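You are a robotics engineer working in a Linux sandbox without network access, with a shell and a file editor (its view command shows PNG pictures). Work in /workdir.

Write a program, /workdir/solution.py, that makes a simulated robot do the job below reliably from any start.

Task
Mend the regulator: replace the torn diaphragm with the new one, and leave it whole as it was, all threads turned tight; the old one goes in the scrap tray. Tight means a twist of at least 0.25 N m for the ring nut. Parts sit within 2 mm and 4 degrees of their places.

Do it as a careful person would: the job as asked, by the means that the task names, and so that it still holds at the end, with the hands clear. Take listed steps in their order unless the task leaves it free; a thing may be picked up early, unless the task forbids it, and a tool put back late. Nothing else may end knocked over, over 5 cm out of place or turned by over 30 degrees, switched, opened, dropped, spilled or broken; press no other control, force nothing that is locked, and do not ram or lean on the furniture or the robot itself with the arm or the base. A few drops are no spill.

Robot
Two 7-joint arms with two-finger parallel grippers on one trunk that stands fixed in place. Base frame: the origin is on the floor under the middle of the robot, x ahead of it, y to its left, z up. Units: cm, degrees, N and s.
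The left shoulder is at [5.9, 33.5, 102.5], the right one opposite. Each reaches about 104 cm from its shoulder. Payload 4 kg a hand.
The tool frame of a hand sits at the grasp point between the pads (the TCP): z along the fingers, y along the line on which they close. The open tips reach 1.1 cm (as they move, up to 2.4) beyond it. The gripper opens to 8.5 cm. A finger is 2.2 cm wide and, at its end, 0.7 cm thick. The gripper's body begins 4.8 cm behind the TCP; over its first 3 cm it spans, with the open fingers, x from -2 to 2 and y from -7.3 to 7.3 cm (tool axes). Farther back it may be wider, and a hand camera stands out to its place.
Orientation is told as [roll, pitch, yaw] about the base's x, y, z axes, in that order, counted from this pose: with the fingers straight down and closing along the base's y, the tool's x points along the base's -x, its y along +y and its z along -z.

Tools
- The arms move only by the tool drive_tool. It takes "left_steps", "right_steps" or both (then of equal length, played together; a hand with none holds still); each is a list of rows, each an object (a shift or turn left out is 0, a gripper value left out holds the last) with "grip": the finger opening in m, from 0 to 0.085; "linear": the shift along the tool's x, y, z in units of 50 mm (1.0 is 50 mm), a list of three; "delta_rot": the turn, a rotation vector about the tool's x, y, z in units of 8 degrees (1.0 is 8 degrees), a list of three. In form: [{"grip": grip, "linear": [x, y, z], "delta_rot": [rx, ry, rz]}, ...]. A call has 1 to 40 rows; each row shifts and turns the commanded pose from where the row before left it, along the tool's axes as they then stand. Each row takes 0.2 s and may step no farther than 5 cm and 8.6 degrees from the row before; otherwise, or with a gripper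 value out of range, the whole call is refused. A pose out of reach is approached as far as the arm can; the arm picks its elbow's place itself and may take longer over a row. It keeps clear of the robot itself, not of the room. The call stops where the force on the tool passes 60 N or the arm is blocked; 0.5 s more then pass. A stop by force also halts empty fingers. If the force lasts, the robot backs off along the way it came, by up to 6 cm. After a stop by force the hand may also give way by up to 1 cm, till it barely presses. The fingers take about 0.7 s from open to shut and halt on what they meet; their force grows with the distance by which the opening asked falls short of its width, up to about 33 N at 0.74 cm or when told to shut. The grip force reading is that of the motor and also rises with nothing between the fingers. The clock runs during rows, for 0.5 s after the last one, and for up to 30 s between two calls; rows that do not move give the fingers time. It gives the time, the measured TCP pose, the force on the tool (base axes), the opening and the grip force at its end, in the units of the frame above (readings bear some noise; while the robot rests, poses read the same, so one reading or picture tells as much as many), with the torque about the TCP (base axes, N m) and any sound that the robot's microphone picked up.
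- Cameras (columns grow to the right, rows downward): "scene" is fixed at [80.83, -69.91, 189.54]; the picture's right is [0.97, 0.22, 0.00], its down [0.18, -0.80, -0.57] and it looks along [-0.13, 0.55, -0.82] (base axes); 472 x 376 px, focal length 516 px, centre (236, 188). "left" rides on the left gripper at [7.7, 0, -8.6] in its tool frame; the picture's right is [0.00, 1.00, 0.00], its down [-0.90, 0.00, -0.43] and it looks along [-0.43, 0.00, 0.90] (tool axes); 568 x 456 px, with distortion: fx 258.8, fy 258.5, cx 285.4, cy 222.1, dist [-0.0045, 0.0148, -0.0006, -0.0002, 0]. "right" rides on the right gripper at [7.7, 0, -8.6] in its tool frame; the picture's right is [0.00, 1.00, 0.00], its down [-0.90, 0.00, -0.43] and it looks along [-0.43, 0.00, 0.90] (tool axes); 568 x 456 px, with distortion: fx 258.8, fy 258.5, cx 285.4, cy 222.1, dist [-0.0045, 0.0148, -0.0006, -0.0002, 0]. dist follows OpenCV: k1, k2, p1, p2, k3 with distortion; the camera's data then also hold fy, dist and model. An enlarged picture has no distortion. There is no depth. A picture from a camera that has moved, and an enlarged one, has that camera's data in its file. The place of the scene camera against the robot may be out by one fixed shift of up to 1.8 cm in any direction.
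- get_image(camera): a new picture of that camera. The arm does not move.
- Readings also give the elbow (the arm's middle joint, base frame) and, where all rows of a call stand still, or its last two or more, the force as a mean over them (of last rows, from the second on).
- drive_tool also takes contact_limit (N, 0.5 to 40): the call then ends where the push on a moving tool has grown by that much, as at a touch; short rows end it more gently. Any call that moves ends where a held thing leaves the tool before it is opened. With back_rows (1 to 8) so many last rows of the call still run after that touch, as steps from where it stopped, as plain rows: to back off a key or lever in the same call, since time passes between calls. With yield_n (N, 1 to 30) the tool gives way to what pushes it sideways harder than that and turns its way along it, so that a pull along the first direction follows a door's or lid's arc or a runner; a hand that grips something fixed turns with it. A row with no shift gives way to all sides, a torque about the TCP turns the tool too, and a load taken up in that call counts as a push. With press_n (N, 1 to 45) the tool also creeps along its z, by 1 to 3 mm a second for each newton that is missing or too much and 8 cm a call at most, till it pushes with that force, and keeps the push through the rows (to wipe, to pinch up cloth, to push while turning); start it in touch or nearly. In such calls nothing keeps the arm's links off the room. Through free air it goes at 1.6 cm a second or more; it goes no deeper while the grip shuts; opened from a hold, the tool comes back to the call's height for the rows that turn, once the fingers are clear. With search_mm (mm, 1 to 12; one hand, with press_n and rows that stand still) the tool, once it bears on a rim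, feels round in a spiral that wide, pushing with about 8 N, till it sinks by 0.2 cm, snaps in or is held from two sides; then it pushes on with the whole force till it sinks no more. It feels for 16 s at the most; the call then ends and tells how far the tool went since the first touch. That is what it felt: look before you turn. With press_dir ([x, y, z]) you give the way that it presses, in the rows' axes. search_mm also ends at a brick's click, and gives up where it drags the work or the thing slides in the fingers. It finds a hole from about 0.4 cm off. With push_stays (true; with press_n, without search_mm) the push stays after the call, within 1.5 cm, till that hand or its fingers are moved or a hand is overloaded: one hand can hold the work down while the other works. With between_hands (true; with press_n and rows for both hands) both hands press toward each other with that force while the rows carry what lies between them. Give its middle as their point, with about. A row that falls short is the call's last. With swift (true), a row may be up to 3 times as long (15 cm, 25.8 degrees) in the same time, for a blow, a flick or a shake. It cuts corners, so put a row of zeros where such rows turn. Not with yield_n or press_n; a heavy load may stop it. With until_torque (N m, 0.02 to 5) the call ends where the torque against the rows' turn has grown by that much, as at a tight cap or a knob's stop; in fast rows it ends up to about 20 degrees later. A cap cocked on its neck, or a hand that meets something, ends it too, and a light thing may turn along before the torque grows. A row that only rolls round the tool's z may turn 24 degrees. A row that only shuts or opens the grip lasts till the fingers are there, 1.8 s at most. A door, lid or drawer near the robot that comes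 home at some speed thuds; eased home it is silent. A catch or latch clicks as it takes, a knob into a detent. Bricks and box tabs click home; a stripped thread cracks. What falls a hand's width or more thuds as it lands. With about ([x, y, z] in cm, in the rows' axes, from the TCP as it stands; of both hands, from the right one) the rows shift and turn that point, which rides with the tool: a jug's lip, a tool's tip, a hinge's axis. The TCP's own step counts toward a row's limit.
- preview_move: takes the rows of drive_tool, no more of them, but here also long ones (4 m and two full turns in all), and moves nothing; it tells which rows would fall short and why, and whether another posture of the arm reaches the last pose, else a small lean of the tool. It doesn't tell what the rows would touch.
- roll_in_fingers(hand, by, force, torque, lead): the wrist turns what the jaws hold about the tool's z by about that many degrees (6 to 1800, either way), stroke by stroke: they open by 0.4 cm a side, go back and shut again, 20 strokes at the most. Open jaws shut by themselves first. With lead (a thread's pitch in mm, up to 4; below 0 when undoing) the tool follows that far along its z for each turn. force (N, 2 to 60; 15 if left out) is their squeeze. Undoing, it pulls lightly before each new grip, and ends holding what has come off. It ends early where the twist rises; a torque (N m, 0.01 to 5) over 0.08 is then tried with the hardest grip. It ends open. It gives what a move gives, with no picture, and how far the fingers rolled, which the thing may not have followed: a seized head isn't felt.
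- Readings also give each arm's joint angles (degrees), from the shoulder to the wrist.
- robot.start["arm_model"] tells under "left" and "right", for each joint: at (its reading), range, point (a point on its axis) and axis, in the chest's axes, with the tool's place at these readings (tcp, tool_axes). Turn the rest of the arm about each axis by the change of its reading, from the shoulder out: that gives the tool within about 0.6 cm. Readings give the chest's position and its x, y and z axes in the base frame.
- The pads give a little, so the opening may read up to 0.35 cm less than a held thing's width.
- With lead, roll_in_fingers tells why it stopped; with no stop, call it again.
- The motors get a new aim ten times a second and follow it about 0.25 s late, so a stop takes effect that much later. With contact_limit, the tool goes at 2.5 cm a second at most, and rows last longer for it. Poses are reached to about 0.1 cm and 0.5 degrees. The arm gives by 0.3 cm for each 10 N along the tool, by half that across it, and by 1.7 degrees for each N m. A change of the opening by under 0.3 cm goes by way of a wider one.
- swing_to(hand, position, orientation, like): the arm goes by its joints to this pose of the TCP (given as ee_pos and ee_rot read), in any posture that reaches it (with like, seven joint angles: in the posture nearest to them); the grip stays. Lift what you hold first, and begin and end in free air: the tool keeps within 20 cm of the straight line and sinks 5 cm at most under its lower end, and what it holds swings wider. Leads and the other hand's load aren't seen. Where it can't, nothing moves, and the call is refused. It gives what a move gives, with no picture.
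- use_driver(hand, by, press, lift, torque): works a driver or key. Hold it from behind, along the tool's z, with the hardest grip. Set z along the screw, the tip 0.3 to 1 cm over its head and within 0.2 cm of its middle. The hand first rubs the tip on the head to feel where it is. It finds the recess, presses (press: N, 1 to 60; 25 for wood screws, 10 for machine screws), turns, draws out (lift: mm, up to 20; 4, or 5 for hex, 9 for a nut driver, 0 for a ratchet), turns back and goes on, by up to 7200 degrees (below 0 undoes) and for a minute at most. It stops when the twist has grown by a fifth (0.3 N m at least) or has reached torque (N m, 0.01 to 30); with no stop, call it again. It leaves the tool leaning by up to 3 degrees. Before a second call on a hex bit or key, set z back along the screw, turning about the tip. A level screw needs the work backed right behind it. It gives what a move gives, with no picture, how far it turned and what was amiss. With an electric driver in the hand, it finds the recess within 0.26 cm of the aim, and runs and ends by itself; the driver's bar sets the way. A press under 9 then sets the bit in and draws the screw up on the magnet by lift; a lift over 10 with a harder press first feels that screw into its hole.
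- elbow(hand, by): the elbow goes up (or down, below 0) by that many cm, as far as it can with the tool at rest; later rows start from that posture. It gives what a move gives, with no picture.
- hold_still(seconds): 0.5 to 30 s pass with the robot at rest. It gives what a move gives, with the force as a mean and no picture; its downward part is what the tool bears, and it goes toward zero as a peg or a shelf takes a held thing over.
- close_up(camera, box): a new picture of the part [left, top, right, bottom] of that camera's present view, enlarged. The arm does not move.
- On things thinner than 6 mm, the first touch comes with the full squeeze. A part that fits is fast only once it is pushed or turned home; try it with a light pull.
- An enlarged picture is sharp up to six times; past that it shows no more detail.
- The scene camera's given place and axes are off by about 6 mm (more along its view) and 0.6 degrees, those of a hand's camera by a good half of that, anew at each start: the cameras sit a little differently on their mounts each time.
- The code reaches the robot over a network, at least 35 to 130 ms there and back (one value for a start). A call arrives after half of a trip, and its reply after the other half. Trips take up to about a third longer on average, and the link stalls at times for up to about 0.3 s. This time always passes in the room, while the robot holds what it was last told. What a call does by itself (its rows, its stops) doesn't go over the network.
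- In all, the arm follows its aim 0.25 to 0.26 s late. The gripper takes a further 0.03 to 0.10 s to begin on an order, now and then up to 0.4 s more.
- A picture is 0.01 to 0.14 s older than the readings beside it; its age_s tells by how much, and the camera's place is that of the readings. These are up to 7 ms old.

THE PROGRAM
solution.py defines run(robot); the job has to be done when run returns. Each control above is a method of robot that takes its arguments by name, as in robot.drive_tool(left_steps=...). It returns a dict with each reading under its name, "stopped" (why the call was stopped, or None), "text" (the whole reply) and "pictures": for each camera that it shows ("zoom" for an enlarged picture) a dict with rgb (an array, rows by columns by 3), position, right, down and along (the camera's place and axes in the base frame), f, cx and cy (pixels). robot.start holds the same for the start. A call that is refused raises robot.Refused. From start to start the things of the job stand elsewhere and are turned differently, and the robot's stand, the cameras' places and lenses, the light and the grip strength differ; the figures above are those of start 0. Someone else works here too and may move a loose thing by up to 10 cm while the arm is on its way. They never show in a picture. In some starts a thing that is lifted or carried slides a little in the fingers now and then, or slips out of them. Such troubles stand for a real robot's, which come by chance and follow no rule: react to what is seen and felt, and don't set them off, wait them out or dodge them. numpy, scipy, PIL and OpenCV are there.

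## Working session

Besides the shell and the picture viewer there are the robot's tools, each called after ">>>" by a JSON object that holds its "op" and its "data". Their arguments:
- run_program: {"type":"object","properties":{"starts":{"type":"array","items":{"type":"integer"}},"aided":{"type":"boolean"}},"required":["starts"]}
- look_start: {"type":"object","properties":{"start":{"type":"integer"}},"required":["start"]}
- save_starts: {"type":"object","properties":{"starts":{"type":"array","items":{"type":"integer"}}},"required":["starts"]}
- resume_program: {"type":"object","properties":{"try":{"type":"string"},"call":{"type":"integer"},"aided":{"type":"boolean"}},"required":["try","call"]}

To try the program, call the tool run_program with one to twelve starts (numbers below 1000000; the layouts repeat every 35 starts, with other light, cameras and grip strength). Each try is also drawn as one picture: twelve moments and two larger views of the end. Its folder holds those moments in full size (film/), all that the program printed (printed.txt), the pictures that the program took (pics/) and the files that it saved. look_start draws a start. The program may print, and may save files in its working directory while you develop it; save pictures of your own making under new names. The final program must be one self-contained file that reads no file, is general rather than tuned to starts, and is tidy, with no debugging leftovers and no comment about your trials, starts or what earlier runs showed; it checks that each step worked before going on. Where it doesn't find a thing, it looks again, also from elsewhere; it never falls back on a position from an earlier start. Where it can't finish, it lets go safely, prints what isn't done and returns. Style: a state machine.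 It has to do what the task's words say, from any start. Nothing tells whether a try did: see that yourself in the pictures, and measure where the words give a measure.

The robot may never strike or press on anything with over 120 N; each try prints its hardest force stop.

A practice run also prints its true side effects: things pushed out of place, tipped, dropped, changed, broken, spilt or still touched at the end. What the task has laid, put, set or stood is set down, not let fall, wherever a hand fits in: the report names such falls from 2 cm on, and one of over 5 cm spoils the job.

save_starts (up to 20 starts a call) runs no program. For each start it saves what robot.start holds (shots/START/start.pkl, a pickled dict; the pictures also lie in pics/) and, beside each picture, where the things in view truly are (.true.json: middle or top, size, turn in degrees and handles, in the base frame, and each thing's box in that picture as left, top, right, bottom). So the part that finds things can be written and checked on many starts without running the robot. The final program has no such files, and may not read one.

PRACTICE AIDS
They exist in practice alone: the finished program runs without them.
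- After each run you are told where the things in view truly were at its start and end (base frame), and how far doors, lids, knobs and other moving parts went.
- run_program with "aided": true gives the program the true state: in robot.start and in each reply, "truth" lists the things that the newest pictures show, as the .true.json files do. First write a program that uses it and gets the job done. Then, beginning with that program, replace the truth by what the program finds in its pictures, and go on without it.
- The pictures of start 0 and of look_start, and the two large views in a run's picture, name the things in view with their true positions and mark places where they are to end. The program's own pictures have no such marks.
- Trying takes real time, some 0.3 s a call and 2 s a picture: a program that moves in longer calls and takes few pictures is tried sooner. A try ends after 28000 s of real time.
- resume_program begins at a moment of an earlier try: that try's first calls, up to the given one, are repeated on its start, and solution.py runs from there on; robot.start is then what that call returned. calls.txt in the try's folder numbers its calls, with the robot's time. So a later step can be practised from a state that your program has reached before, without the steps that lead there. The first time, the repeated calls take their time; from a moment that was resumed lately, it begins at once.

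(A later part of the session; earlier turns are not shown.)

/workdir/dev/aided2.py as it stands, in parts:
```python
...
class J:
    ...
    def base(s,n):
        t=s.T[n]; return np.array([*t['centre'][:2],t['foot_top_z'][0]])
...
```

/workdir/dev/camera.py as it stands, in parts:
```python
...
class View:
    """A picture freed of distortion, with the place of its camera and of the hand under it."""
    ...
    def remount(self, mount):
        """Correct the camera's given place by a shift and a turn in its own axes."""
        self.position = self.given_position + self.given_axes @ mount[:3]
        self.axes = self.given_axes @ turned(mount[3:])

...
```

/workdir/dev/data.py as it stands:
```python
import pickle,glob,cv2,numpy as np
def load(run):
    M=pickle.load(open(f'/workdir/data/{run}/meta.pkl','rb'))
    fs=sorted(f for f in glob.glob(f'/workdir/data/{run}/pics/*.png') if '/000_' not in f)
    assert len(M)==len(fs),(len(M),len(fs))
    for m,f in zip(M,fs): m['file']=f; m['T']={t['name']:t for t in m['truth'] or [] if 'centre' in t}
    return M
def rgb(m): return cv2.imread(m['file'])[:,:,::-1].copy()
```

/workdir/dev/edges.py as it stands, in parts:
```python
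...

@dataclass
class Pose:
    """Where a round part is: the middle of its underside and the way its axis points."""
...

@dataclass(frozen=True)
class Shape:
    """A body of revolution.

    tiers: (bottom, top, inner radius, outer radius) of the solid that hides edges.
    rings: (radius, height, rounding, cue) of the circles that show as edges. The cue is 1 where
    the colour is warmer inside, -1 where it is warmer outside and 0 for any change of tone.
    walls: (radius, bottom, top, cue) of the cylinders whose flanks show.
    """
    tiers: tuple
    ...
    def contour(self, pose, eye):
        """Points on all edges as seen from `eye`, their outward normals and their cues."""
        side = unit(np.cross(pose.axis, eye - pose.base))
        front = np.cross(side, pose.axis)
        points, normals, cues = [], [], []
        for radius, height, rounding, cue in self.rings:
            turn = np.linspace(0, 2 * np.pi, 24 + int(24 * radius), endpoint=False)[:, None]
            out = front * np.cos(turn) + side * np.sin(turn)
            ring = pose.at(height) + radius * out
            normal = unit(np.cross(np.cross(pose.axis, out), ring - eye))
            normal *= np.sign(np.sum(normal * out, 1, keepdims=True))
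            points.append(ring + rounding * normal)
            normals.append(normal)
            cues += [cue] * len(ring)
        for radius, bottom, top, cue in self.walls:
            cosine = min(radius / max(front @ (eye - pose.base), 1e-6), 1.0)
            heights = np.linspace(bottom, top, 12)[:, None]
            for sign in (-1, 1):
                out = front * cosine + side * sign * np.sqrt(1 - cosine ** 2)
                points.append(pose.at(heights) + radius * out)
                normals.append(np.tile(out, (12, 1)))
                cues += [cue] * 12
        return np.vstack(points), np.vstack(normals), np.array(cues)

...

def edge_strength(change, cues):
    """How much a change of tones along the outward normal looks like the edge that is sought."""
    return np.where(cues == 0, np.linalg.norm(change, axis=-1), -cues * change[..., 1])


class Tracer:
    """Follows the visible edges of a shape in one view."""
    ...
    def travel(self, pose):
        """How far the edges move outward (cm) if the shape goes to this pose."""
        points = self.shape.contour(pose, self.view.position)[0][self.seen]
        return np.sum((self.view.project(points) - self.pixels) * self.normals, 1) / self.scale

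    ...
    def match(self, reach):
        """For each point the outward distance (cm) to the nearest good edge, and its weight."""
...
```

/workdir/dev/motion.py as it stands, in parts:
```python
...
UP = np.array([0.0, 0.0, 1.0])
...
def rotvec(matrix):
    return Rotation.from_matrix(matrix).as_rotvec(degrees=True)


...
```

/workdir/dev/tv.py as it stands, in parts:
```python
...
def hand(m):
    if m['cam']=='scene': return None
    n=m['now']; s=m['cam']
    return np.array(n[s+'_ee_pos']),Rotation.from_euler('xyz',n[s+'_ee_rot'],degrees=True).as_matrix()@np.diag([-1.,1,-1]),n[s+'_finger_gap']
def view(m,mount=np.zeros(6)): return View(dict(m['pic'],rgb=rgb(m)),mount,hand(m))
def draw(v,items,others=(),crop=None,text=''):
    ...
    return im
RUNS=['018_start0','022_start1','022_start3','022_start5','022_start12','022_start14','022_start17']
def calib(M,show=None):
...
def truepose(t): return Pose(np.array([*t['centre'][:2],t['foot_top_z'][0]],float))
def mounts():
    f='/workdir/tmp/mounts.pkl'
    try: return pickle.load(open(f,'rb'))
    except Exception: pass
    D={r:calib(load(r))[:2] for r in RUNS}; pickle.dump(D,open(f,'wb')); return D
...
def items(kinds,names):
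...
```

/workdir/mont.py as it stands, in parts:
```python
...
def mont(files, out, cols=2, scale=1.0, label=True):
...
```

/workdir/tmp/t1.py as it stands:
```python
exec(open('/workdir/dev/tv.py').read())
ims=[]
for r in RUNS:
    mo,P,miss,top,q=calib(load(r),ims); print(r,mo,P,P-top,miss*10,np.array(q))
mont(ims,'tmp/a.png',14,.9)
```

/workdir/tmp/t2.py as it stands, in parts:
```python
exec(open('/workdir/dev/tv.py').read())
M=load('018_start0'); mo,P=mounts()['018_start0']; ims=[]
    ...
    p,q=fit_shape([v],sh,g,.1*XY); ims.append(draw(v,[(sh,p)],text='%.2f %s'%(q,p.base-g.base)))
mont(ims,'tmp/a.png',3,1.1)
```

>>> {"op": "run_program", "data": {"starts": [2,15], "aided": true}}

```text
start 2: the program ran to its end; ended at 550 s after 346 calls; force stops 0; side effects: none; picture: runs/023_start2/film.png
truly, at the start (base frame, cm): diaphragm middle [67.4, -20.6, 75.1], turned 65.0 degrees; bonnet middle [57.3, -2.1, 82.3], turned -45.0 degrees; ring nut middle [57.3, -2.1, 80.2], turned -45.0 degrees; scrap tray top [88.1, -20.5, 74.4], turned -30.0 degrees
truly, at the end (base frame, cm): diaphragm middle [57.3, -2.1, 80.7], turned 84.0 degrees; bonnet middle [57.3, -2.2, 82.3], turned -45.0 degrees; ring nut middle [57.3, -2.1, 80.2], turned 93.0 degrees; torn diaphragm middle [88.1, -20.5, 75.5], turned -67.0 degrees; scrap tray top [88.1, -20.5, 74.4], turned -30.0 degrees; regulator leaflet middle [91.8, 5.6, 87.3], turned -46.0 degrees; scrap tray middle [88.1, -20.5, 75.2], turned -30.0 degrees
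truly, parts that move: brown kit box inner wall turns from 90 (shut) to 0 (open) degrees: 0 at the start, 0 to 0 on the way, 0 at the end; brown kit box wall top turns from 90 (shut) to 0 (open) degrees: -0 at the start, -0 to -0 on the way, -0 at the end; brown kit box left front ear turns from 90 (shut) to 0 (open) degrees: -0 at the start, -0 to -0 on the way, -0 at the end; brown kit box front wall turns from 90 (shut) to 0 (open) degrees: -0 at the start, -0 to -0 on the way, -0 at the end; brown kit box right front ear turns from 90 (shut) to 0 (open) degrees: -0 at the start, -0 to -0 on the way, -0 at the end
spots [array([49.93, -7.26, 74.  ]), array([ 65.79, -10.59,  74.  ]), array([ 56.25, -14.05,  74.  ])]
transfer ring nut right lean 0   stroke 0 rise 0.28 -5.75 -10.83  stroke 1 rise 0.21 -7.01 -10.03  stroke 2 rise 0.19 -6.35 -10.69  stroke 3 rise 0.72 -1.17 -1.44  placed ring nut [56.4, -14.1, 74.8] 0
transfer bonnet right lean 0   placed bonnet [65.8, -10.6, 76.4] 0
transfer spring right lean 0   placed spring [49.9, -7.3, 75.7] 0
transfer torn diaphragm right lean 24   placed torn diaphragm [88.1, -20.5, 75.5] 0
transfer diaphragm right lean 0     stuck diaphragm 0.79 [-1.39 -0.72  2.2 ]
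  placed diaphragm [57.3, -2.1, 80.7] 0
transfer spring right lean 0   placed spring [57.3, -2.0, 81.8] 0
transfer bonnet right lean 0   was [0.07 0.04 1.78]  hand bonnet over 417.3 off [-0.01  0.04  2.12] tilt 0 gap 2.96 22.6 
  placed bonnet [57.3, -2.2, 82.3] 0
transfer ring nut right lean 0    ! 448.0 ['stopped in row 6 (right hand): the held thing left the tool; the commanded pose is now the measured one']
  DIP ring nut lift1 448.0 0.0 16.9 [ 56.39 -13.85  81.81]
  was [ 0.18 -0.03  1.19]  hand ring nut lift1 449.0 off [ 0.34 -0.28  6.99] tilt 0 gap 0.0 16.2 LOST at [56.7, -14.2, 74.8]
  after loss {'name': 'ring nut', 'centre': [56.7, -14.2, 74.8], 'size': [5.7, 5.7, 1.6], 'yaw': 93.0, 'tilt': 0, 'foot_top_z': [74.0, 75.6]}
transfer ring nut right lean 0    ! 535.6 ['stopped in row 34 (right hand): the torque grew by the amount asked; the commanded pose is now the measured one']
  total 1090.7175183591205 Tz [-0.11 -0.12  0.21 -0.13 -0.18  0.14  0.29 -0.19] more 6.0 22.8
  placed ring nut [57.3, -2.1, 80.2] 0

start 15: the program crashed; ended at 31 s after 22 calls; force stops 0; side effects: none; picture: runs/023_start15/film.png
truly, at the start (base frame, cm): diaphragm middle [67.1, 33.1, 75.1], turned 69.0 degrees; bonnet middle [52.0, 44.0, 82.3], turned 0.0 degrees; ring nut middle [52.0, 44.0, 80.2], turned 0.0 degrees; scrap tray top [66.5, 46.6, 74.4], turned 137.0 degrees
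truly, at the end (base frame, cm): diaphragm middle [67.1, 33.1, 75.1], turned 69.0 degrees; bonnet middle [52.0, 44.0, 82.3], turned 0.0 degrees; ring nut middle [52.0, 44.0, 80.2], turned 0.0 degrees; scrap tray top [66.5, 46.6, 74.4], turned 137.0 degrees; scrap tray middle [66.5, 46.6, 75.2], turned 137.0 degrees; regulator leaflet middle [75.3, 72.4, 87.3], turned 7.0 degrees
spots [array([50.44, 35.14, 74.  ]), array([41.28, 35.  , 74.  ]), None]
Traceback (most recent call last):
  File "solution.py", line 414, in run
    try: J(robot).go()
         ~~~~~~~~~~~^^
  File "solution.py", line 402, in go
    s.transfer(m,'ring nut',lambda:spots[2],85.4,unscrew=True)
    ~~~~~~~~~~^^^^^^^^^^^^^^^^^^^^^^^^^^^^^^^^^^^^^^^^^^^^^^^^
  File "solution.py", line 319, in transfer
    far=b if span(b-a.shoulder)>span(dest-a.shoulder) else dest
                                     ~~~~^~~~~~~~~~~
TypeError: unsupported operand type(s) for -: 'NoneType' and 'float'
```

```bash
cd /workdir; cp -r runs/023_start* data/; sed -i "s/'022_start17'\]/'022_start17','023_start2','023_start15']/" dev/tv.py; rm -f tmp/mounts.pkl; cat > tmp/t3.py <<'E'
exec(open('/workdir/dev/tv.py').read())
M=load('023_start2'); mo,P=mounts()['023_start2']; print(mo,P); ims=[]
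O=[m for m in M if m['tag'].startswith('orbit')]
print([(i,m['tag'][6:]) for i,m in enumerate(O)][::3])
for i in [0,1,3,6,7,12,13,21,22,24,25,26]:
    ims.append(rgb(O[i])[20:-20,60:-60,::-1].copy()); cv2.putText(ims[-1],str(i),(3,14),0,.5,(0,0,255),1)
mont(ims,'tmp/a.png',4,1.05)
E
python3 tmp/t3.py
```

```text
[ 0.07  0.06 -0.16  0.11  0.07  0.06] [57.21 -2.13 84.61]
[(0, 'ring nut'), (3, 'bonnet'), (6, 'bonnet'), (9, 'spring'), (12, 'spring'), (15, 'torn diaphragm'), (18, 'torn diaphragm'), (21, 'neck'), (24, 'diaphragm'), (27, 'diaphragm'), (30, 'spring'), (33, 'bonnet')]
```

View /workdir/tmp/a.png

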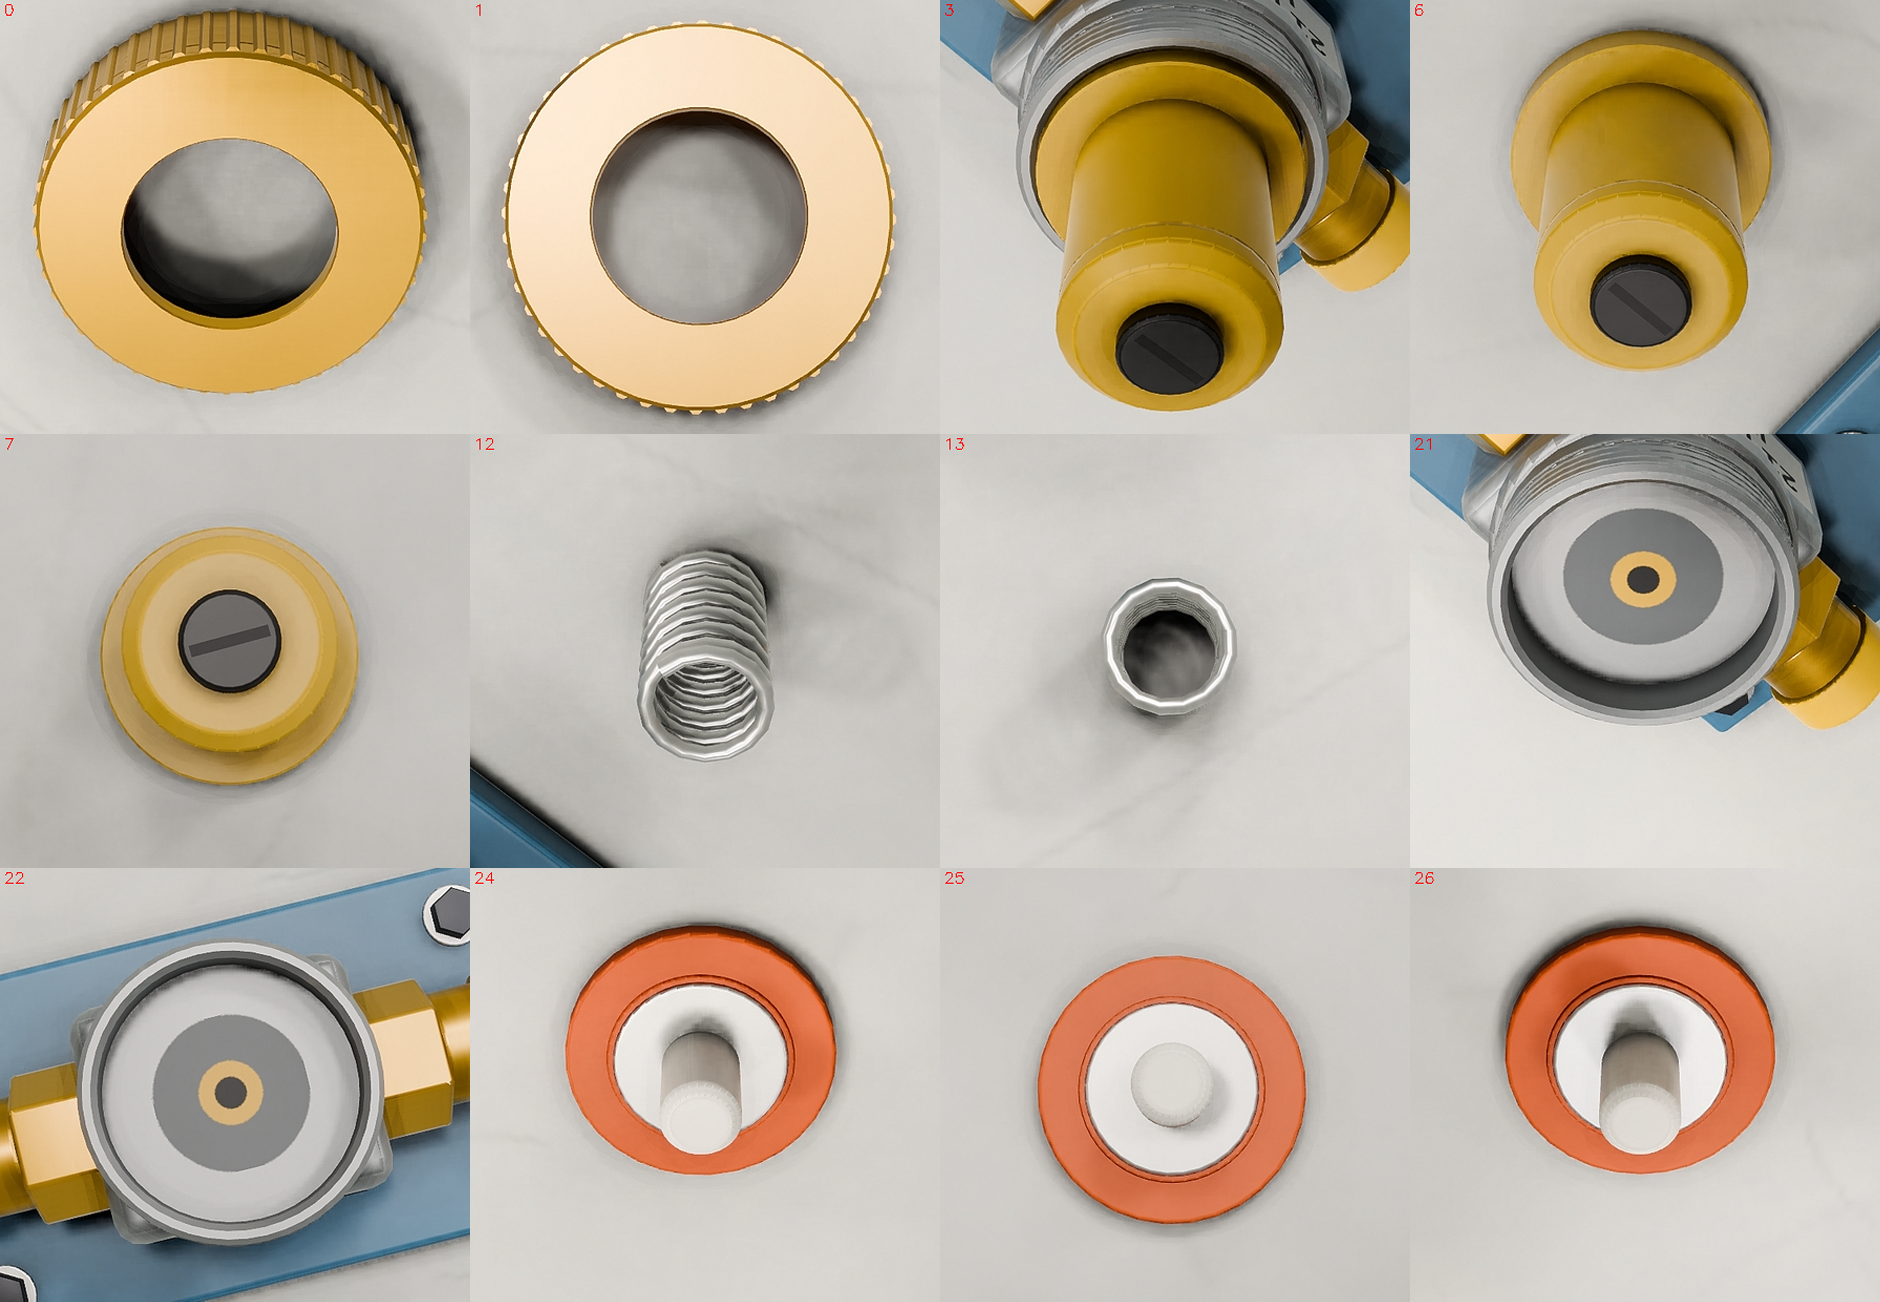

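```bash
cd /workdir; cat > dev/shapes.py <<'E'


SCREW = Shape(tiers=((-0.3, 0.0, 0.0, 0.6), (-4.3, -0.3, 0.0, 1.2)),
              rings=((0.62, -0.03, 0.0, -1), (0.62, -0.29, 0.0, -1)))
NUT = Shape(tiers=((0.0, 1.3, 2.5, 2.72), (1.3, 1.57, 1.65, 2.72)),
            rings=((2.77, 1.58, 0.0, 0), (2.8, 0.03, 0.0, 1), (1.58, 1.6, 0.0, 0)))
BONNET = Shape(tiers=((0.0, 0.36, 0.0, 2.03), (0.36, 4.0, 0.0, 1.43), (4.0, 4.33, 0.0, 1.15), (4.33, 4.66, 0.0, 0.58)),
               rings=((2.08, 0.03, 0.0, 1), (2.08, 0.38, 0.0, 0), (1.49, 4.0, 0.0, 1), (1.25, 4.38, 0.0, 1), (0.62, 4.67, 0.0, -1), (0.62, 4.41, 0.0, -1)),
               walls=((1.48, 1.0, 3.7, 0),))
SPRING = Shape(tiers=((0.1, 3.1, 0.78, 0.9),),
               rings=((0.86, 3.15, 0.12, 0), (0.86, 3.15, -0.12, 0), (0.86, 0.2, 0.12, 0)),
               walls=((0.96, 0.3, 3.0, 0),))
DISC = Shape(tiers=((0.0, 0.33, 0.0, 2.0), (0.33, 0.56, 0.0, 1.26), (0.56, 2.2, 0.0, 0.54)),
             rings=((2.07, 0.12, 0.0, 1), (2.07, 0.35, 0.0, 1), (1.32, 0.58, 0.0, -1), (0.5, 2.18, 0.1, 0)))
TORN = Shape(DISC.tiers, tuple(ring[:3] + (0,) for ring in DISC.rings))
NECK = Shape(tiers=((-1.5, 0.85, 2.2, 2.4),), rings=((2.43, 0.85, 0.0, 0), (2.22, 0.9, 0.0, 0)))
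SEAT = Shape(NECK.tiers, NECK.rings + ((1.3, 0.0, 0.0, 0), (0.55, 0.0, 0.0, 1), (0.27, 0.0, 0.0, -1)))
E
cat > tmp/t4.py <<'E'
exec(open('/workdir/dev/tv.py').read())
import dataclasses
S=dict(nut=NUT,bonnet=BONNET,spring=SPRING,disc=DISC,seat=SEAT)
KEY={'ring nut':'nut','bonnet':'bonnet','spring':'spring','diaphragm':'disc','neck':'seat'}
D=mounts(); MO={r:D[r][0].copy() for r in RUNS}; G={}; OBS=[]
def exact(c):
    if c[1]>40: return np.array([round(c[0]),44.,0])
    v=round((c[0]+c[1])/2**.5); return np.array([v+42,v-42,0])/2**.5
for r in RUNS:
    M=load(r); cam=[m['cam'] for m in M if m['tag']=='calibz'][0]; C=exact(D[r][1])
    for m in M:
        if 'zoom' not in m['file'] or m['cam']!=cam: continue
        k,_,n=m['tag'].partition(' ')
        if k=='calibz':
            v=view(m); pn,pb=Pose(C+UP*79.4),Pose(C+UP*79.9)
            OBS+=[(r,v,'nut',pn,None,[(BONNET,pb)]),(r,v,'bonnet',pb,None,[(Shape(((-2,1.6,1.6,2.8),),()),pn)])]
        elif k in('orbit','after','lookz') and n in KEY:
            if n=='neck': OBS.append((r,view(m),'seat',Pose(C+UP*79.5),None,[])); continue
            t=m['T'].get(n)
            if not t or t['tilt']>1: continue
            p=truepose(t); on=p.base[2]>76
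            if on and n=='ring nut': continue
            g=(r,n,round(t['centre'][0]),round(t['centre'][1]),m['now']['t']>270 and on); G.setdefault(g,np.zeros(2))
            OBS.append((r,view(m),KEY[n],p,g,[(NECK,Pose(C+UP*79.5))] if on else []))
print(len(OBS),len(G))
P0={k:np.array([x[:2] for x in s.rings]).ravel() for k,s in S.items()}; P={k:v.copy() for k,v in P0.items()}
def shape(k,p):
    sh=dataclasses.replace(S[k],rings=tuple((p[2*i],p[2*i+1])+x[2:] for i,x in enumerate(S[k].rings))); return sh
import edges_n if False else None
E
sed -i '$d' tmp/t4.py; cat >> tmp/t4.py <<'E'
src=open('dev/edges.py').read().replace("24 + int(24 * radius)","60"); exec(src.split('@dataclass\nclass Pose')[0]+'@dataclass(frozen=True)'+src.split('@dataclass(frozen=True)')[1].split('def edge_strength')[0].replace('class Shape','class Shape2'))
Shape.contour=Shape2.contour
idx={}; n=0
for k in S: idx[k]=n; n+=len(P[k])
for r in RUNS: idx[r]=n; n+=6
for g in G: idx[g]=n; n+=2
for it,reach in enumerate([.16,.12,.1,.08,.07,.06,.06]):
    A=np.zeros((n,n)); b=np.zeros(n); st={}
    for r,v,k,p,g,oth in OBS:
        v.remount(MO[r]); pose=Pose(p.base+[*(G[g] if g else (0,0)),0]); t=Tracer(v,shape(k,P[k]),pose,oth)
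        if len(t.pixels)<10: continue
        o,w=t.match(reach); cols=[]; ii=[]
        for j in range(len(P[k])):
            t.shape=shape(k,P[k]+.01*np.eye(len(P[k]))[j]); cols.append(t.travel(pose)/.01); ii.append(idx[k]+j)
        t.shape=shape(k,P[k])
        for j in range(6):
            v.remount(MO[r]+.01*np.eye(6)[j]); cols.append(t.travel(pose)/.01); ii.append(idx[r]+j)
        v.remount(MO[r])
        if g:
            for j in range(2): cols.append(t.travel(Pose(pose.base+.01*np.eye(3)[j]))/.01); ii.append(idx[g]+j)
        J=np.column_stack(cols); W=.1*w/((reach/3)**2+o**2)
        A[np.ix_(ii,ii)]+=J.T@(J*W[:,None]); b[ii]+=J.T@(W*o)
        ring=(np.arange(len(t.seen))//60).clip(0,len(S[k].rings))[t.seen]
        for j in set(ring): st.setdefault((k,int(j)),[]).extend(((abs(o)<.03)&(w>0))[ring==j])
    for k in S: i=np.arange(len(P[k]))+idx[k]; A[i,i]+=1/.1**2; b[i]-=(P[k]-P0[k])/.1**2
    for r in RUNS: i=np.arange(6)+idx[r]; A[i,i]+=1/.3**2; b[i]-=MO[r]/.3**2
    for g in G: i=np.arange(2)+idx[g]; A[i,i]+=1/.04**2; b[i]-=G[g]/.04**2
    x=np.linalg.solve(A,b)*1.3
    for k in S: P[k]+=x[idx[k]:idx[k]+len(P[k])]
    for r in RUNS: MO[r]+=x[idx[r]:idx[r]+6]
    for g in G: G[g]+=x[idx[g]:idx[g]+2]
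for k in S: print(k,P[k].reshape(-1,2).round(3).tolist(),[round(float(np.mean(st.get((k,j),[0]))),2) for j in range(len(S[k].rings)+1)])
for r in RUNS: print(r,MO[r],MO[r]-D[r][0])
print(np.array(list(G.values())).std(0),np.abs(list(G.values())).max())
pickle.dump({r:(MO[r],exact(D[r][1])+UP*84.6) for r in RUNS},open('tmp/mounts2.pkl','wb'))
E
export OMP_NUM_THREADS=1; time python3 tmp/t4.py
```

```text
204 37
nut [[2.8, 1.626], [2.822, 0.087], [1.57, 1.665]] [0.76, 0.46, 0.69, 0.0]
bonnet [[2.118, 0.483], [2.087, 0.676], [1.469, 4.159], [1.277, 4.53], [0.677, 4.644], [0.678, 4.638]] [0.57, 0.85, 0.66, 0.24, 0.66, 0.65, 0.65]
spring [[0.816, 3.027], [0.861, 3.17], [0.785, 0.224]] [0.63, 0.65, 0.63, 0.44]
disc [[2.086, 0.298], [2.085, 0.307], [1.337, 0.486], [0.494, 2.179]] [0.78, 0.77, 0.86, 0.73, 0.0]
seat [[2.385, 0.787], [2.163, 0.831], [1.289, -0.06], [0.534, -0.072], [0.244, -0.071]] [0.54, 0.61, 0.38, 0.43, 0.41, 0.0]
018_start0 [ 0.07  0.12 -0.3   0.43 -0.35 -0.14] [ 0.09  0.18  0.01  0.42 -0.23 -0.07]
022_start1 [ 0.3   0.05 -0.39  0.35 -0.25 -0.13] [ 0.04  0.05 -0.03  0.15 -0.06 -0.05]
022_start3 [-0.22  0.07  0.19  0.15  0.45  0.37] [-0.05  0.05  0.23  0.1   0.19  0.2 ]
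022_start5 [ 0.23  0.11 -0.23  0.06  0.   -0.21] [-0.03 -0.02  0.14 -0.04  0.12 -0.11]
022_start12 [-0.15  0.25  0.23 -0.1   0.22  0.53] [-0.01  0.03  0.29  0.07  0.03  0.38]
022_start14 [ 0.    0.3   0.05 -0.09 -0.35 -0.09] [ 0.   -0.04  0.18 -0.07 -0.02 -0.03]
022_start17 [-0.12  0.02 -0.02 -0.09  0.27  0.22] [ 0.   -0.09  0.1  -0.3   0.01  0.04]
023_start2 [0.03 0.2  0.28 0.53 0.23 0.08] [-0.04  0.14  0.44  0.41  0.16  0.02]
023_start15 [-0.18  0.52 -0.49 -0.18 -0.54 -0.32] [-0.02 -0.1   0.1  -0.22  0.07 -0.18]
[0.05 0.04] 0.1083882720089196
real	1m42.640s
user	0m31.883s
sys	0m42.983s
```

```bash
cd /workdir; python3 - <<'E'
s=open('tmp/t4.py').read()
s=s.replace("MO={r:D[r][0].copy() for r in RUNS}","MO={r:np.concatenate([D[r][0],np.zeros(4)]) for r in RUNS}")
s=s.replace("idx={}; n=0","""def rem(v,m):
    v.remount(m[:6]); v.position=v.position-m[6:9]; v.f0=getattr(v,'f0',v.f); v.f=v.f0*(1+m[9]/100)
SG=np.array([.3]*6+[.15]*3+[FS])
idx={}; n=0""").replace("v.remount(MO","rem(v,MO").replace("n+=6","n+=10").replace("for j in range(6):","for j in range(10):").replace("np.eye(6)[j]","np.eye(10)[j]")
s=s.replace("i=np.arange(6)+idx[r]; A[i,i]+=1/.3**2; b[i]-=MO[r]/.3**2","i=np.arange(10)+idx[r]; A[i,i]+=1/SG**2; b[i]-=MO[r]/SG**2").replace("idx[r]+6]","idx[r]+10]").replace("MO[r],MO[r]-D[r][0]","MO[r],MO[r][:6]-D[r][0]")
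s=s.replace("import dataclasses","import dataclasses; FS=float(sys.argv[1])").replace("(MO[r],exact(D[r][1])+UP*84.6)","(MO[r][:6],exact(D[r][1])+UP*84.6+MO[r][6:9])")
open('tmp/t4.py','w').write(s)
E
export OMP_NUM_THREADS=1 MALLOC_MMAP_THRESHOLD_=1000000000 MALLOC_TRIM_THRESHOLD_=1000000000; time python3 tmp/t4.py 0.7; python3 - <<'E'
import sys; sys.path.insert(0,'dev')
exec(open('/workdir/dev/tv.py').read())
for r in ['023_start2','022_start5']:
  L=[]
  for m in load(r):
    if m['cam']=='scene': continue
    v=View(dict(m['pic'],rgb=np.zeros((9,9,3),np.uint8))); p,R,g=hand(m)
    L.append([*(R.T@(v.position-p)),*rotvec(R.T@v.axes)])
  print(np.mean(L,0),np.std(L,0).round(3))
E
```

```text
204 37
nut [[2.781, 1.553], [2.825, 0.042], [1.569, 1.552]] [0.86, 0.54, 0.89, 0.0]
bonnet [[2.106, 0.418], [2.074, 0.627], [1.463, 4.071], [1.243, 4.395], [0.674, 4.554], [0.674, 4.554]] [0.58, 0.86, 0.85, 0.25, 0.86, 0.86, 0.84]
spring [[0.811, 2.972], [0.859, 3.102], [0.78, 0.211]] [0.6, 0.67, 0.62, 0.33]
disc [[2.067, 0.289], [2.063, 0.304], [1.327, 0.467], [0.49, 2.133]] [0.73, 0.75, 0.89, 0.72, 0.0]
seat [[2.334, 0.831], [2.196, 0.844], [1.282, 0.008], [0.53, 0.013], [0.243, 0.012]] [0.95, 0.96, 1.0, 1.0, 1.0, 0.0]
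018_start0 [-0.02 -0.01 -0.22  0.17 -0.1  -0.16 -0.06 -0.03  0.05  0.4 ] [-0.01  0.05  0.08  0.16  0.03 -0.09]
022_start1 [ 0.27 -0.02 -0.35  0.14 -0.22 -0.04 -0.05  0.    0.16 -0.07] [ 0.01 -0.02  0.01 -0.07 -0.02  0.03]
022_start3 [-0.17  0.03  0.2   0.11  0.27  0.14  0.02  0.05  0.12  0.28] [-0.    0.01  0.25  0.06  0.   -0.02]
022_start5 [ 0.19  0.17 -0.16  0.25  0.1  -0.46  0.02 -0.01  0.11  0.02] [-0.07  0.04  0.2   0.15  0.22 -0.36]
022_start12 [-0.13  0.29  0.25  0.08  0.17  0.09  0.04  0.03  0.11  0.28] [ 0.01  0.07  0.3   0.24 -0.02 -0.06]
022_start14 [ 0.01  0.37  0.06  0.1  -0.34 -0.02  0.02 -0.01  0.13  0.15] [ 0.    0.03  0.19  0.12 -0.01  0.04]
022_start17 [-0.13  0.07  0.01  0.13  0.3   0.2   0.06  0.    0.15  0.05] [-0.01 -0.04  0.13 -0.08  0.04  0.01]
023_start2 [ 0.09  0.17  0.35  0.5   0.02  0.35 -0.08  0.    0.01  0.46] [ 0.01  0.11  0.52  0.39 -0.05  0.29]
023_start15 [-0.17  0.59 -0.36 -0.03 -0.55 -0.31 -0.    0.01  0.15 -0.5 ] [-0.02 -0.03  0.23 -0.07  0.05 -0.17]
[0.03 0.03] 0.08524345390089923
[  7.68   0.03  -8.57 -20.01 -19.98  88.4 ] [0.05 0.04 0.03 0.06 0.06 0.04]
[  7.68  -0.02  -8.63 -19.99 -19.98  88.36] [0.03 0.03 0.04 0.06 0.04 0.06]
real	1m9.449s
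user	0m34.549s
sys	0m22.631s
```

```bash
cd /workdir; python3 - <<'E'
exec(open('/workdir/dev/tv.py').read())
D=pickle.load(open('tmp/mounts2.pkl','rb'))
for r in RUNS:
  for side in('left','right'):
    A=[];b=[];ps=[];E=[]
    for m in load(r):
        if m['cam']!=side: continue
        p,R,g=hand(m); A.append(np.hstack([R,np.eye(3)])); b.append(m['pic']['position']-p); ps.append(p)
    if len(A)<8: continue
    x=np.linalg.lstsq(np.vstack(A),np.concatenate(b),rcond=None)[0]
    e=np.array([bb-a@[7.68,0,-8.6,0,0,0] for a,bb in zip(A,b)])
    print(r,side,len(A),x,'res',(np.array(b)-np.array(A)@x).std(0).round(3),'base off',e.mean(0),e.std(0).round(3))
    if r=='023_start2':
        for p,ee in list(zip(ps,e))[::6]: print('    ',p,ee)
E
```

```text
018_start0 right 118 [ 7.68  0.01 -8.61 -0.03 -0.04 -0.05] res [0.02 0.03 0.02] base off [-0.04 -0.03 -0.03] [0.02 0.03 0.02]
022_start1 left 19 [ 7.68  0.01 -8.61 -0.04  0.    0.05] res [0.02 0.02 0.01] base off [-0.04  0.    0.06] [0.03 0.02 0.01]
022_start3 left 18 [ 7.68  0.01 -8.63  0.02  0.04  0.02] res [0.02 0.03 0.03] base off [0.01 0.04 0.05] [0.02 0.03 0.03]
022_start5 left 48 [ 7.67  0.   -8.57  0.02 -0.03  0.07] res [0.03 0.02 0.02] base off [ 0.02 -0.02  0.05] [0.03 0.02 0.02]
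022_start5 right 11 [ 7.64 -0.05 -8.15 -0.01 -0.02  0.42] res [0.01 0.03 0.02] base off [ 0.03  0.03 -0.03] [0.02 0.03 0.02]
022_start12 left 11 [ 7.68  0.01 -8.63  0.02  0.04  0.04] res [0.01 0.02 0.03] base off [0.01 0.03 0.06] [0.02 0.02 0.03]
022_start14 left 18 [ 7.68  0.01 -8.64  0.02 -0.03  0.02] res [0.01 0.01 0.02] base off [ 0.02 -0.03  0.06] [0.01 0.02 0.02]
022_start17 left 18 [ 7.68  0.01 -8.55  0.03 -0.02  0.09] res [0.01 0.03 0.04] base off [ 0.03 -0.02  0.05] [0.02 0.03 0.04]
023_start2 right 91 [ 7.68  0.01 -8.63 -0.05 -0.   -0.07] res [0.02 0.03 0.02] base off [-0.06 -0.01 -0.04] [0.02 0.03 0.02]
     [57.3  -2.04 96.8 ] [-0.06  0.   -0.04]
     [57.34 -2.11 96.53] [-0.03 -0.02 -0.04]
     [ 56.41 -14.11  77.28] [-0.08 -0.04 -0.06]
     [53.98 -4.1  88.64] [-0.06 -0.01 -0.05]
     [ 65.61 -11.74  86.55] [-0.08  0.02 -0.04]
     [57.3  -2.06 90.48] [-0.07 -0.01 -0.03]
     [48.94 -6.59 86.43] [-0.07 -0.01 -0.04]
     [ 87.21 -20.53  84.63] [-0.08 -0.01 -0.02]
     [57.27 -3.2  88.63] [-0.04  0.01 -0.08]
     [ 67.43 -20.55  88.05] [-0.08 -0.08 -0.08]
     [57.27 -3.37 88.42] [-0.07  0.02 -0.03]
     [57.3  -2.1  86.25] [-0.07  0.   -0.03]
     [ 65.78 -10.55  87.95] [-0.05 -0.02  0.05]
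     [56.29 -1.57 89.18] [-0.06  0.   -0.03]
     [ 56.82 -14.17  89.08] [-0.04  0.   -0.04]
     [57.31 -2.15 89.39] [-0.07  0.02 -0.03]
023_start15 left 11 [ 7.76  0.02 -8.53 -0.03  0.04  0.07] res [0.03 0.03 0.03] base off [0.   0.05 0.02] [0.08 0.05 0.04]
```

```bash
cd /workdir; python3 - <<'E'
s=open('dev/tv.py').read()
s=s.replace("def view(m,mount=np.zeros(6)): return View(dict(m['pic'],rgb=rgb(m)),mount,hand(m))","""CAMAX=np.column_stack([[0,1,0],[-.9032,0,-.4293],[-.4293,0,.9032]])
def view(m,mount=np.zeros(6)):
    pic=dict(m['pic'],rgb=rgb(m)); h=hand(m)
    if h is not None:
        A=h[1]@CAMAX; pic.update(position=h[0]+h[1]@[7.68,0,-8.6],right=A[:,0],down=A[:,1],along=A[:,2])
    return View(pic,mount,h)""")
open('dev/tv.py','w').write(s)
E
rm tmp/mounts.pkl; export OMP_NUM_THREADS=1 MALLOC_MMAP_THRESHOLD_=1000000000 MALLOC_TRIM_THRESHOLD_=1000000000; python3 tmp/t1.py | cut -c1-150; sed -i 's/\[.15\]\*3/[.02]*3/' tmp/t4.py; python3 tmp/t4.py 0.01
```

```text
018_start0 [ 0.02 -0.14 -0.62 -0.3  -0.22 -0.1 ] [57.27 -2.11 84.63] [-0.03 -0.01  0.03] [0.45 0.22 0.28 0.1  0.35 0.6  0.06 0.15] [0.95 0.69 1.   1. 
022_start1 [ 0.17  0.07 -0.3   0.31  0.08  0.05] [47.   43.99 84.63] [ 0.   -0.01  0.03] [0.12 0.27 0.25 0.16 0.26 0.18 0.09] [0.8  1.   1.   0.93 0.7
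022_start3 [-0.16  0.03  0.31  0.03  0.27  0.14] [64.35  4.91 84.62] [0.05 0.01 0.02] [0.27 0.22 0.02 0.26 0.23 0.18 0.04] [0.73 0.97 0.95 0.97 0.61 0
022_start5 [ 0.23  0.18 -0.3   0.17 -0.02 -0.02] [64.35  4.96 84.65] [ 0.05 -0.04  0.05] [0.14 0.06 0.03 0.04 0.07 0.17 0.06] [0.76 0.73 1.   0.68 0.6
022_start12 [-0.14  0.28  0.   -0.12  0.19  0.12] [64.34  4.95 84.64] [ 0.04 -0.05  0.04] [0.27 0.09 0.22 0.06 0.33 0.06 0.08] [0.78 0.9  0.92 0.95 0.
022_start14 [ 0.02  0.41 -0.1   0.02 -0.39 -0.1 ] [47.01 43.98 84.7 ] [ 0.01 -0.02  0.1 ] [0.08 0.04 0.03 0.54 0.19 0.2  0.04] [0.78 0.98 0.93 0.63 0.
022_start17 [-0.14  0.05 -0.22 -0.02  0.29  0.13] [64.35  4.97 84.63] [ 0.05 -0.03  0.03] [0.05 0.06 0.08 0.02 0.16 0.29 0.36] [0.81 0.92 0.98 0.97 0.
023_start2 [ 0.05  0.07 -0.01  0.11  0.19  0.12] [57.29 -2.13 84.65] [-0.01 -0.03  0.05] [0.14 0.07 0.22 0.8  0.09 0.25 0.09] [0.54 1.   0.92 0.54 0.6
023_start15 [-0.16  0.62 -0.3   0.34 -0.57 -0.14] [52.02 43.98 84.64] [ 0.02 -0.02  0.04] [0.23 0.15 0.14 0.06 0.11 0.02 0.15] [0.78 1.   0.98 0.9  0.
204 37
nut [[2.786, 1.617], [2.827, 0.108], [1.569, 1.628]] [0.87, 0.52, 0.83, 0.0]
bonnet [[2.111, 0.439], [2.074, 0.72], [1.464, 4.152], [1.247, 4.472], [0.673, 4.635], [0.673, 4.633]] [0.54, 0.9, 0.82, 0.26, 0.83, 0.83, 0.81]
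spring [[0.836, 3.014], [0.833, 3.065], [0.833, 0.254]] [0.69, 0.67, 0.66, 0.63]
disc [[2.062, 0.374], [2.057, 0.395], [1.329, 0.518], [0.49, 2.167]] [0.75, 0.76, 0.9, 0.8, 0.0]
seat [[2.338, 0.929], [2.202, 0.915], [1.285, 0.094], [0.531, 0.099], [0.243, 0.099]] [0.97, 1.0, 1.0, 1.0, 1.0, 0.0]
018_start0 [-0.01 -0.02 -0.17  0.09 -0.1  -0.26 -0.    0.    0.    0.  ] [-0.04  0.13  0.45  0.4   0.12 -0.16]
022_start1 [ 0.2  -0.03 -0.38  0.04  0.    0.04  0.   -0.01  0.01 -0.  ] [ 0.02 -0.1  -0.08 -0.27 -0.08 -0.01]
022_start3 [-0.14 -0.06  0.25 -0.22  0.2   0.17  0.   -0.02  0.    0.  ] [ 0.02 -0.09 -0.06 -0.25 -0.07  0.03]
022_start5 [ 0.22  0.2  -0.18  0.23  0.03 -0.07  0.    0.02  0.   -0.  ] [-0.01  0.02  0.13  0.06  0.05 -0.06]
022_start12 [-0.14  0.3   0.25 -0.02  0.21  0.05 -0.01 -0.    0.01  0.  ] [-0.    0.02  0.24  0.1   0.02 -0.08]
022_start14 [ 0.05  0.37  0.02 -0.05 -0.48 -0.05  0.01 -0.01  0.04  0.  ] [ 0.03 -0.04  0.12 -0.07 -0.08  0.06]
022_start17 [-0.13  0.08  0.03  0.08  0.28  0.22 -0.    0.02  0.    0.  ] [ 0.    0.02  0.25  0.1  -0.02  0.09]
023_start2 [ 0.04  0.11  0.4   0.27  0.17  0.   -0.   -0.01  0.01 -0.  ] [-0.01  0.04  0.41  0.16 -0.02 -0.12]
023_start15 [-0.18  0.47 -0.45 -0.11 -0.53 -0.17  0.02 -0.02 -0.   -0.  ] [-0.02 -0.16 -0.15 -0.44  0.05 -0.02]
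[0.03 0.04] 0.1095463551013358
```

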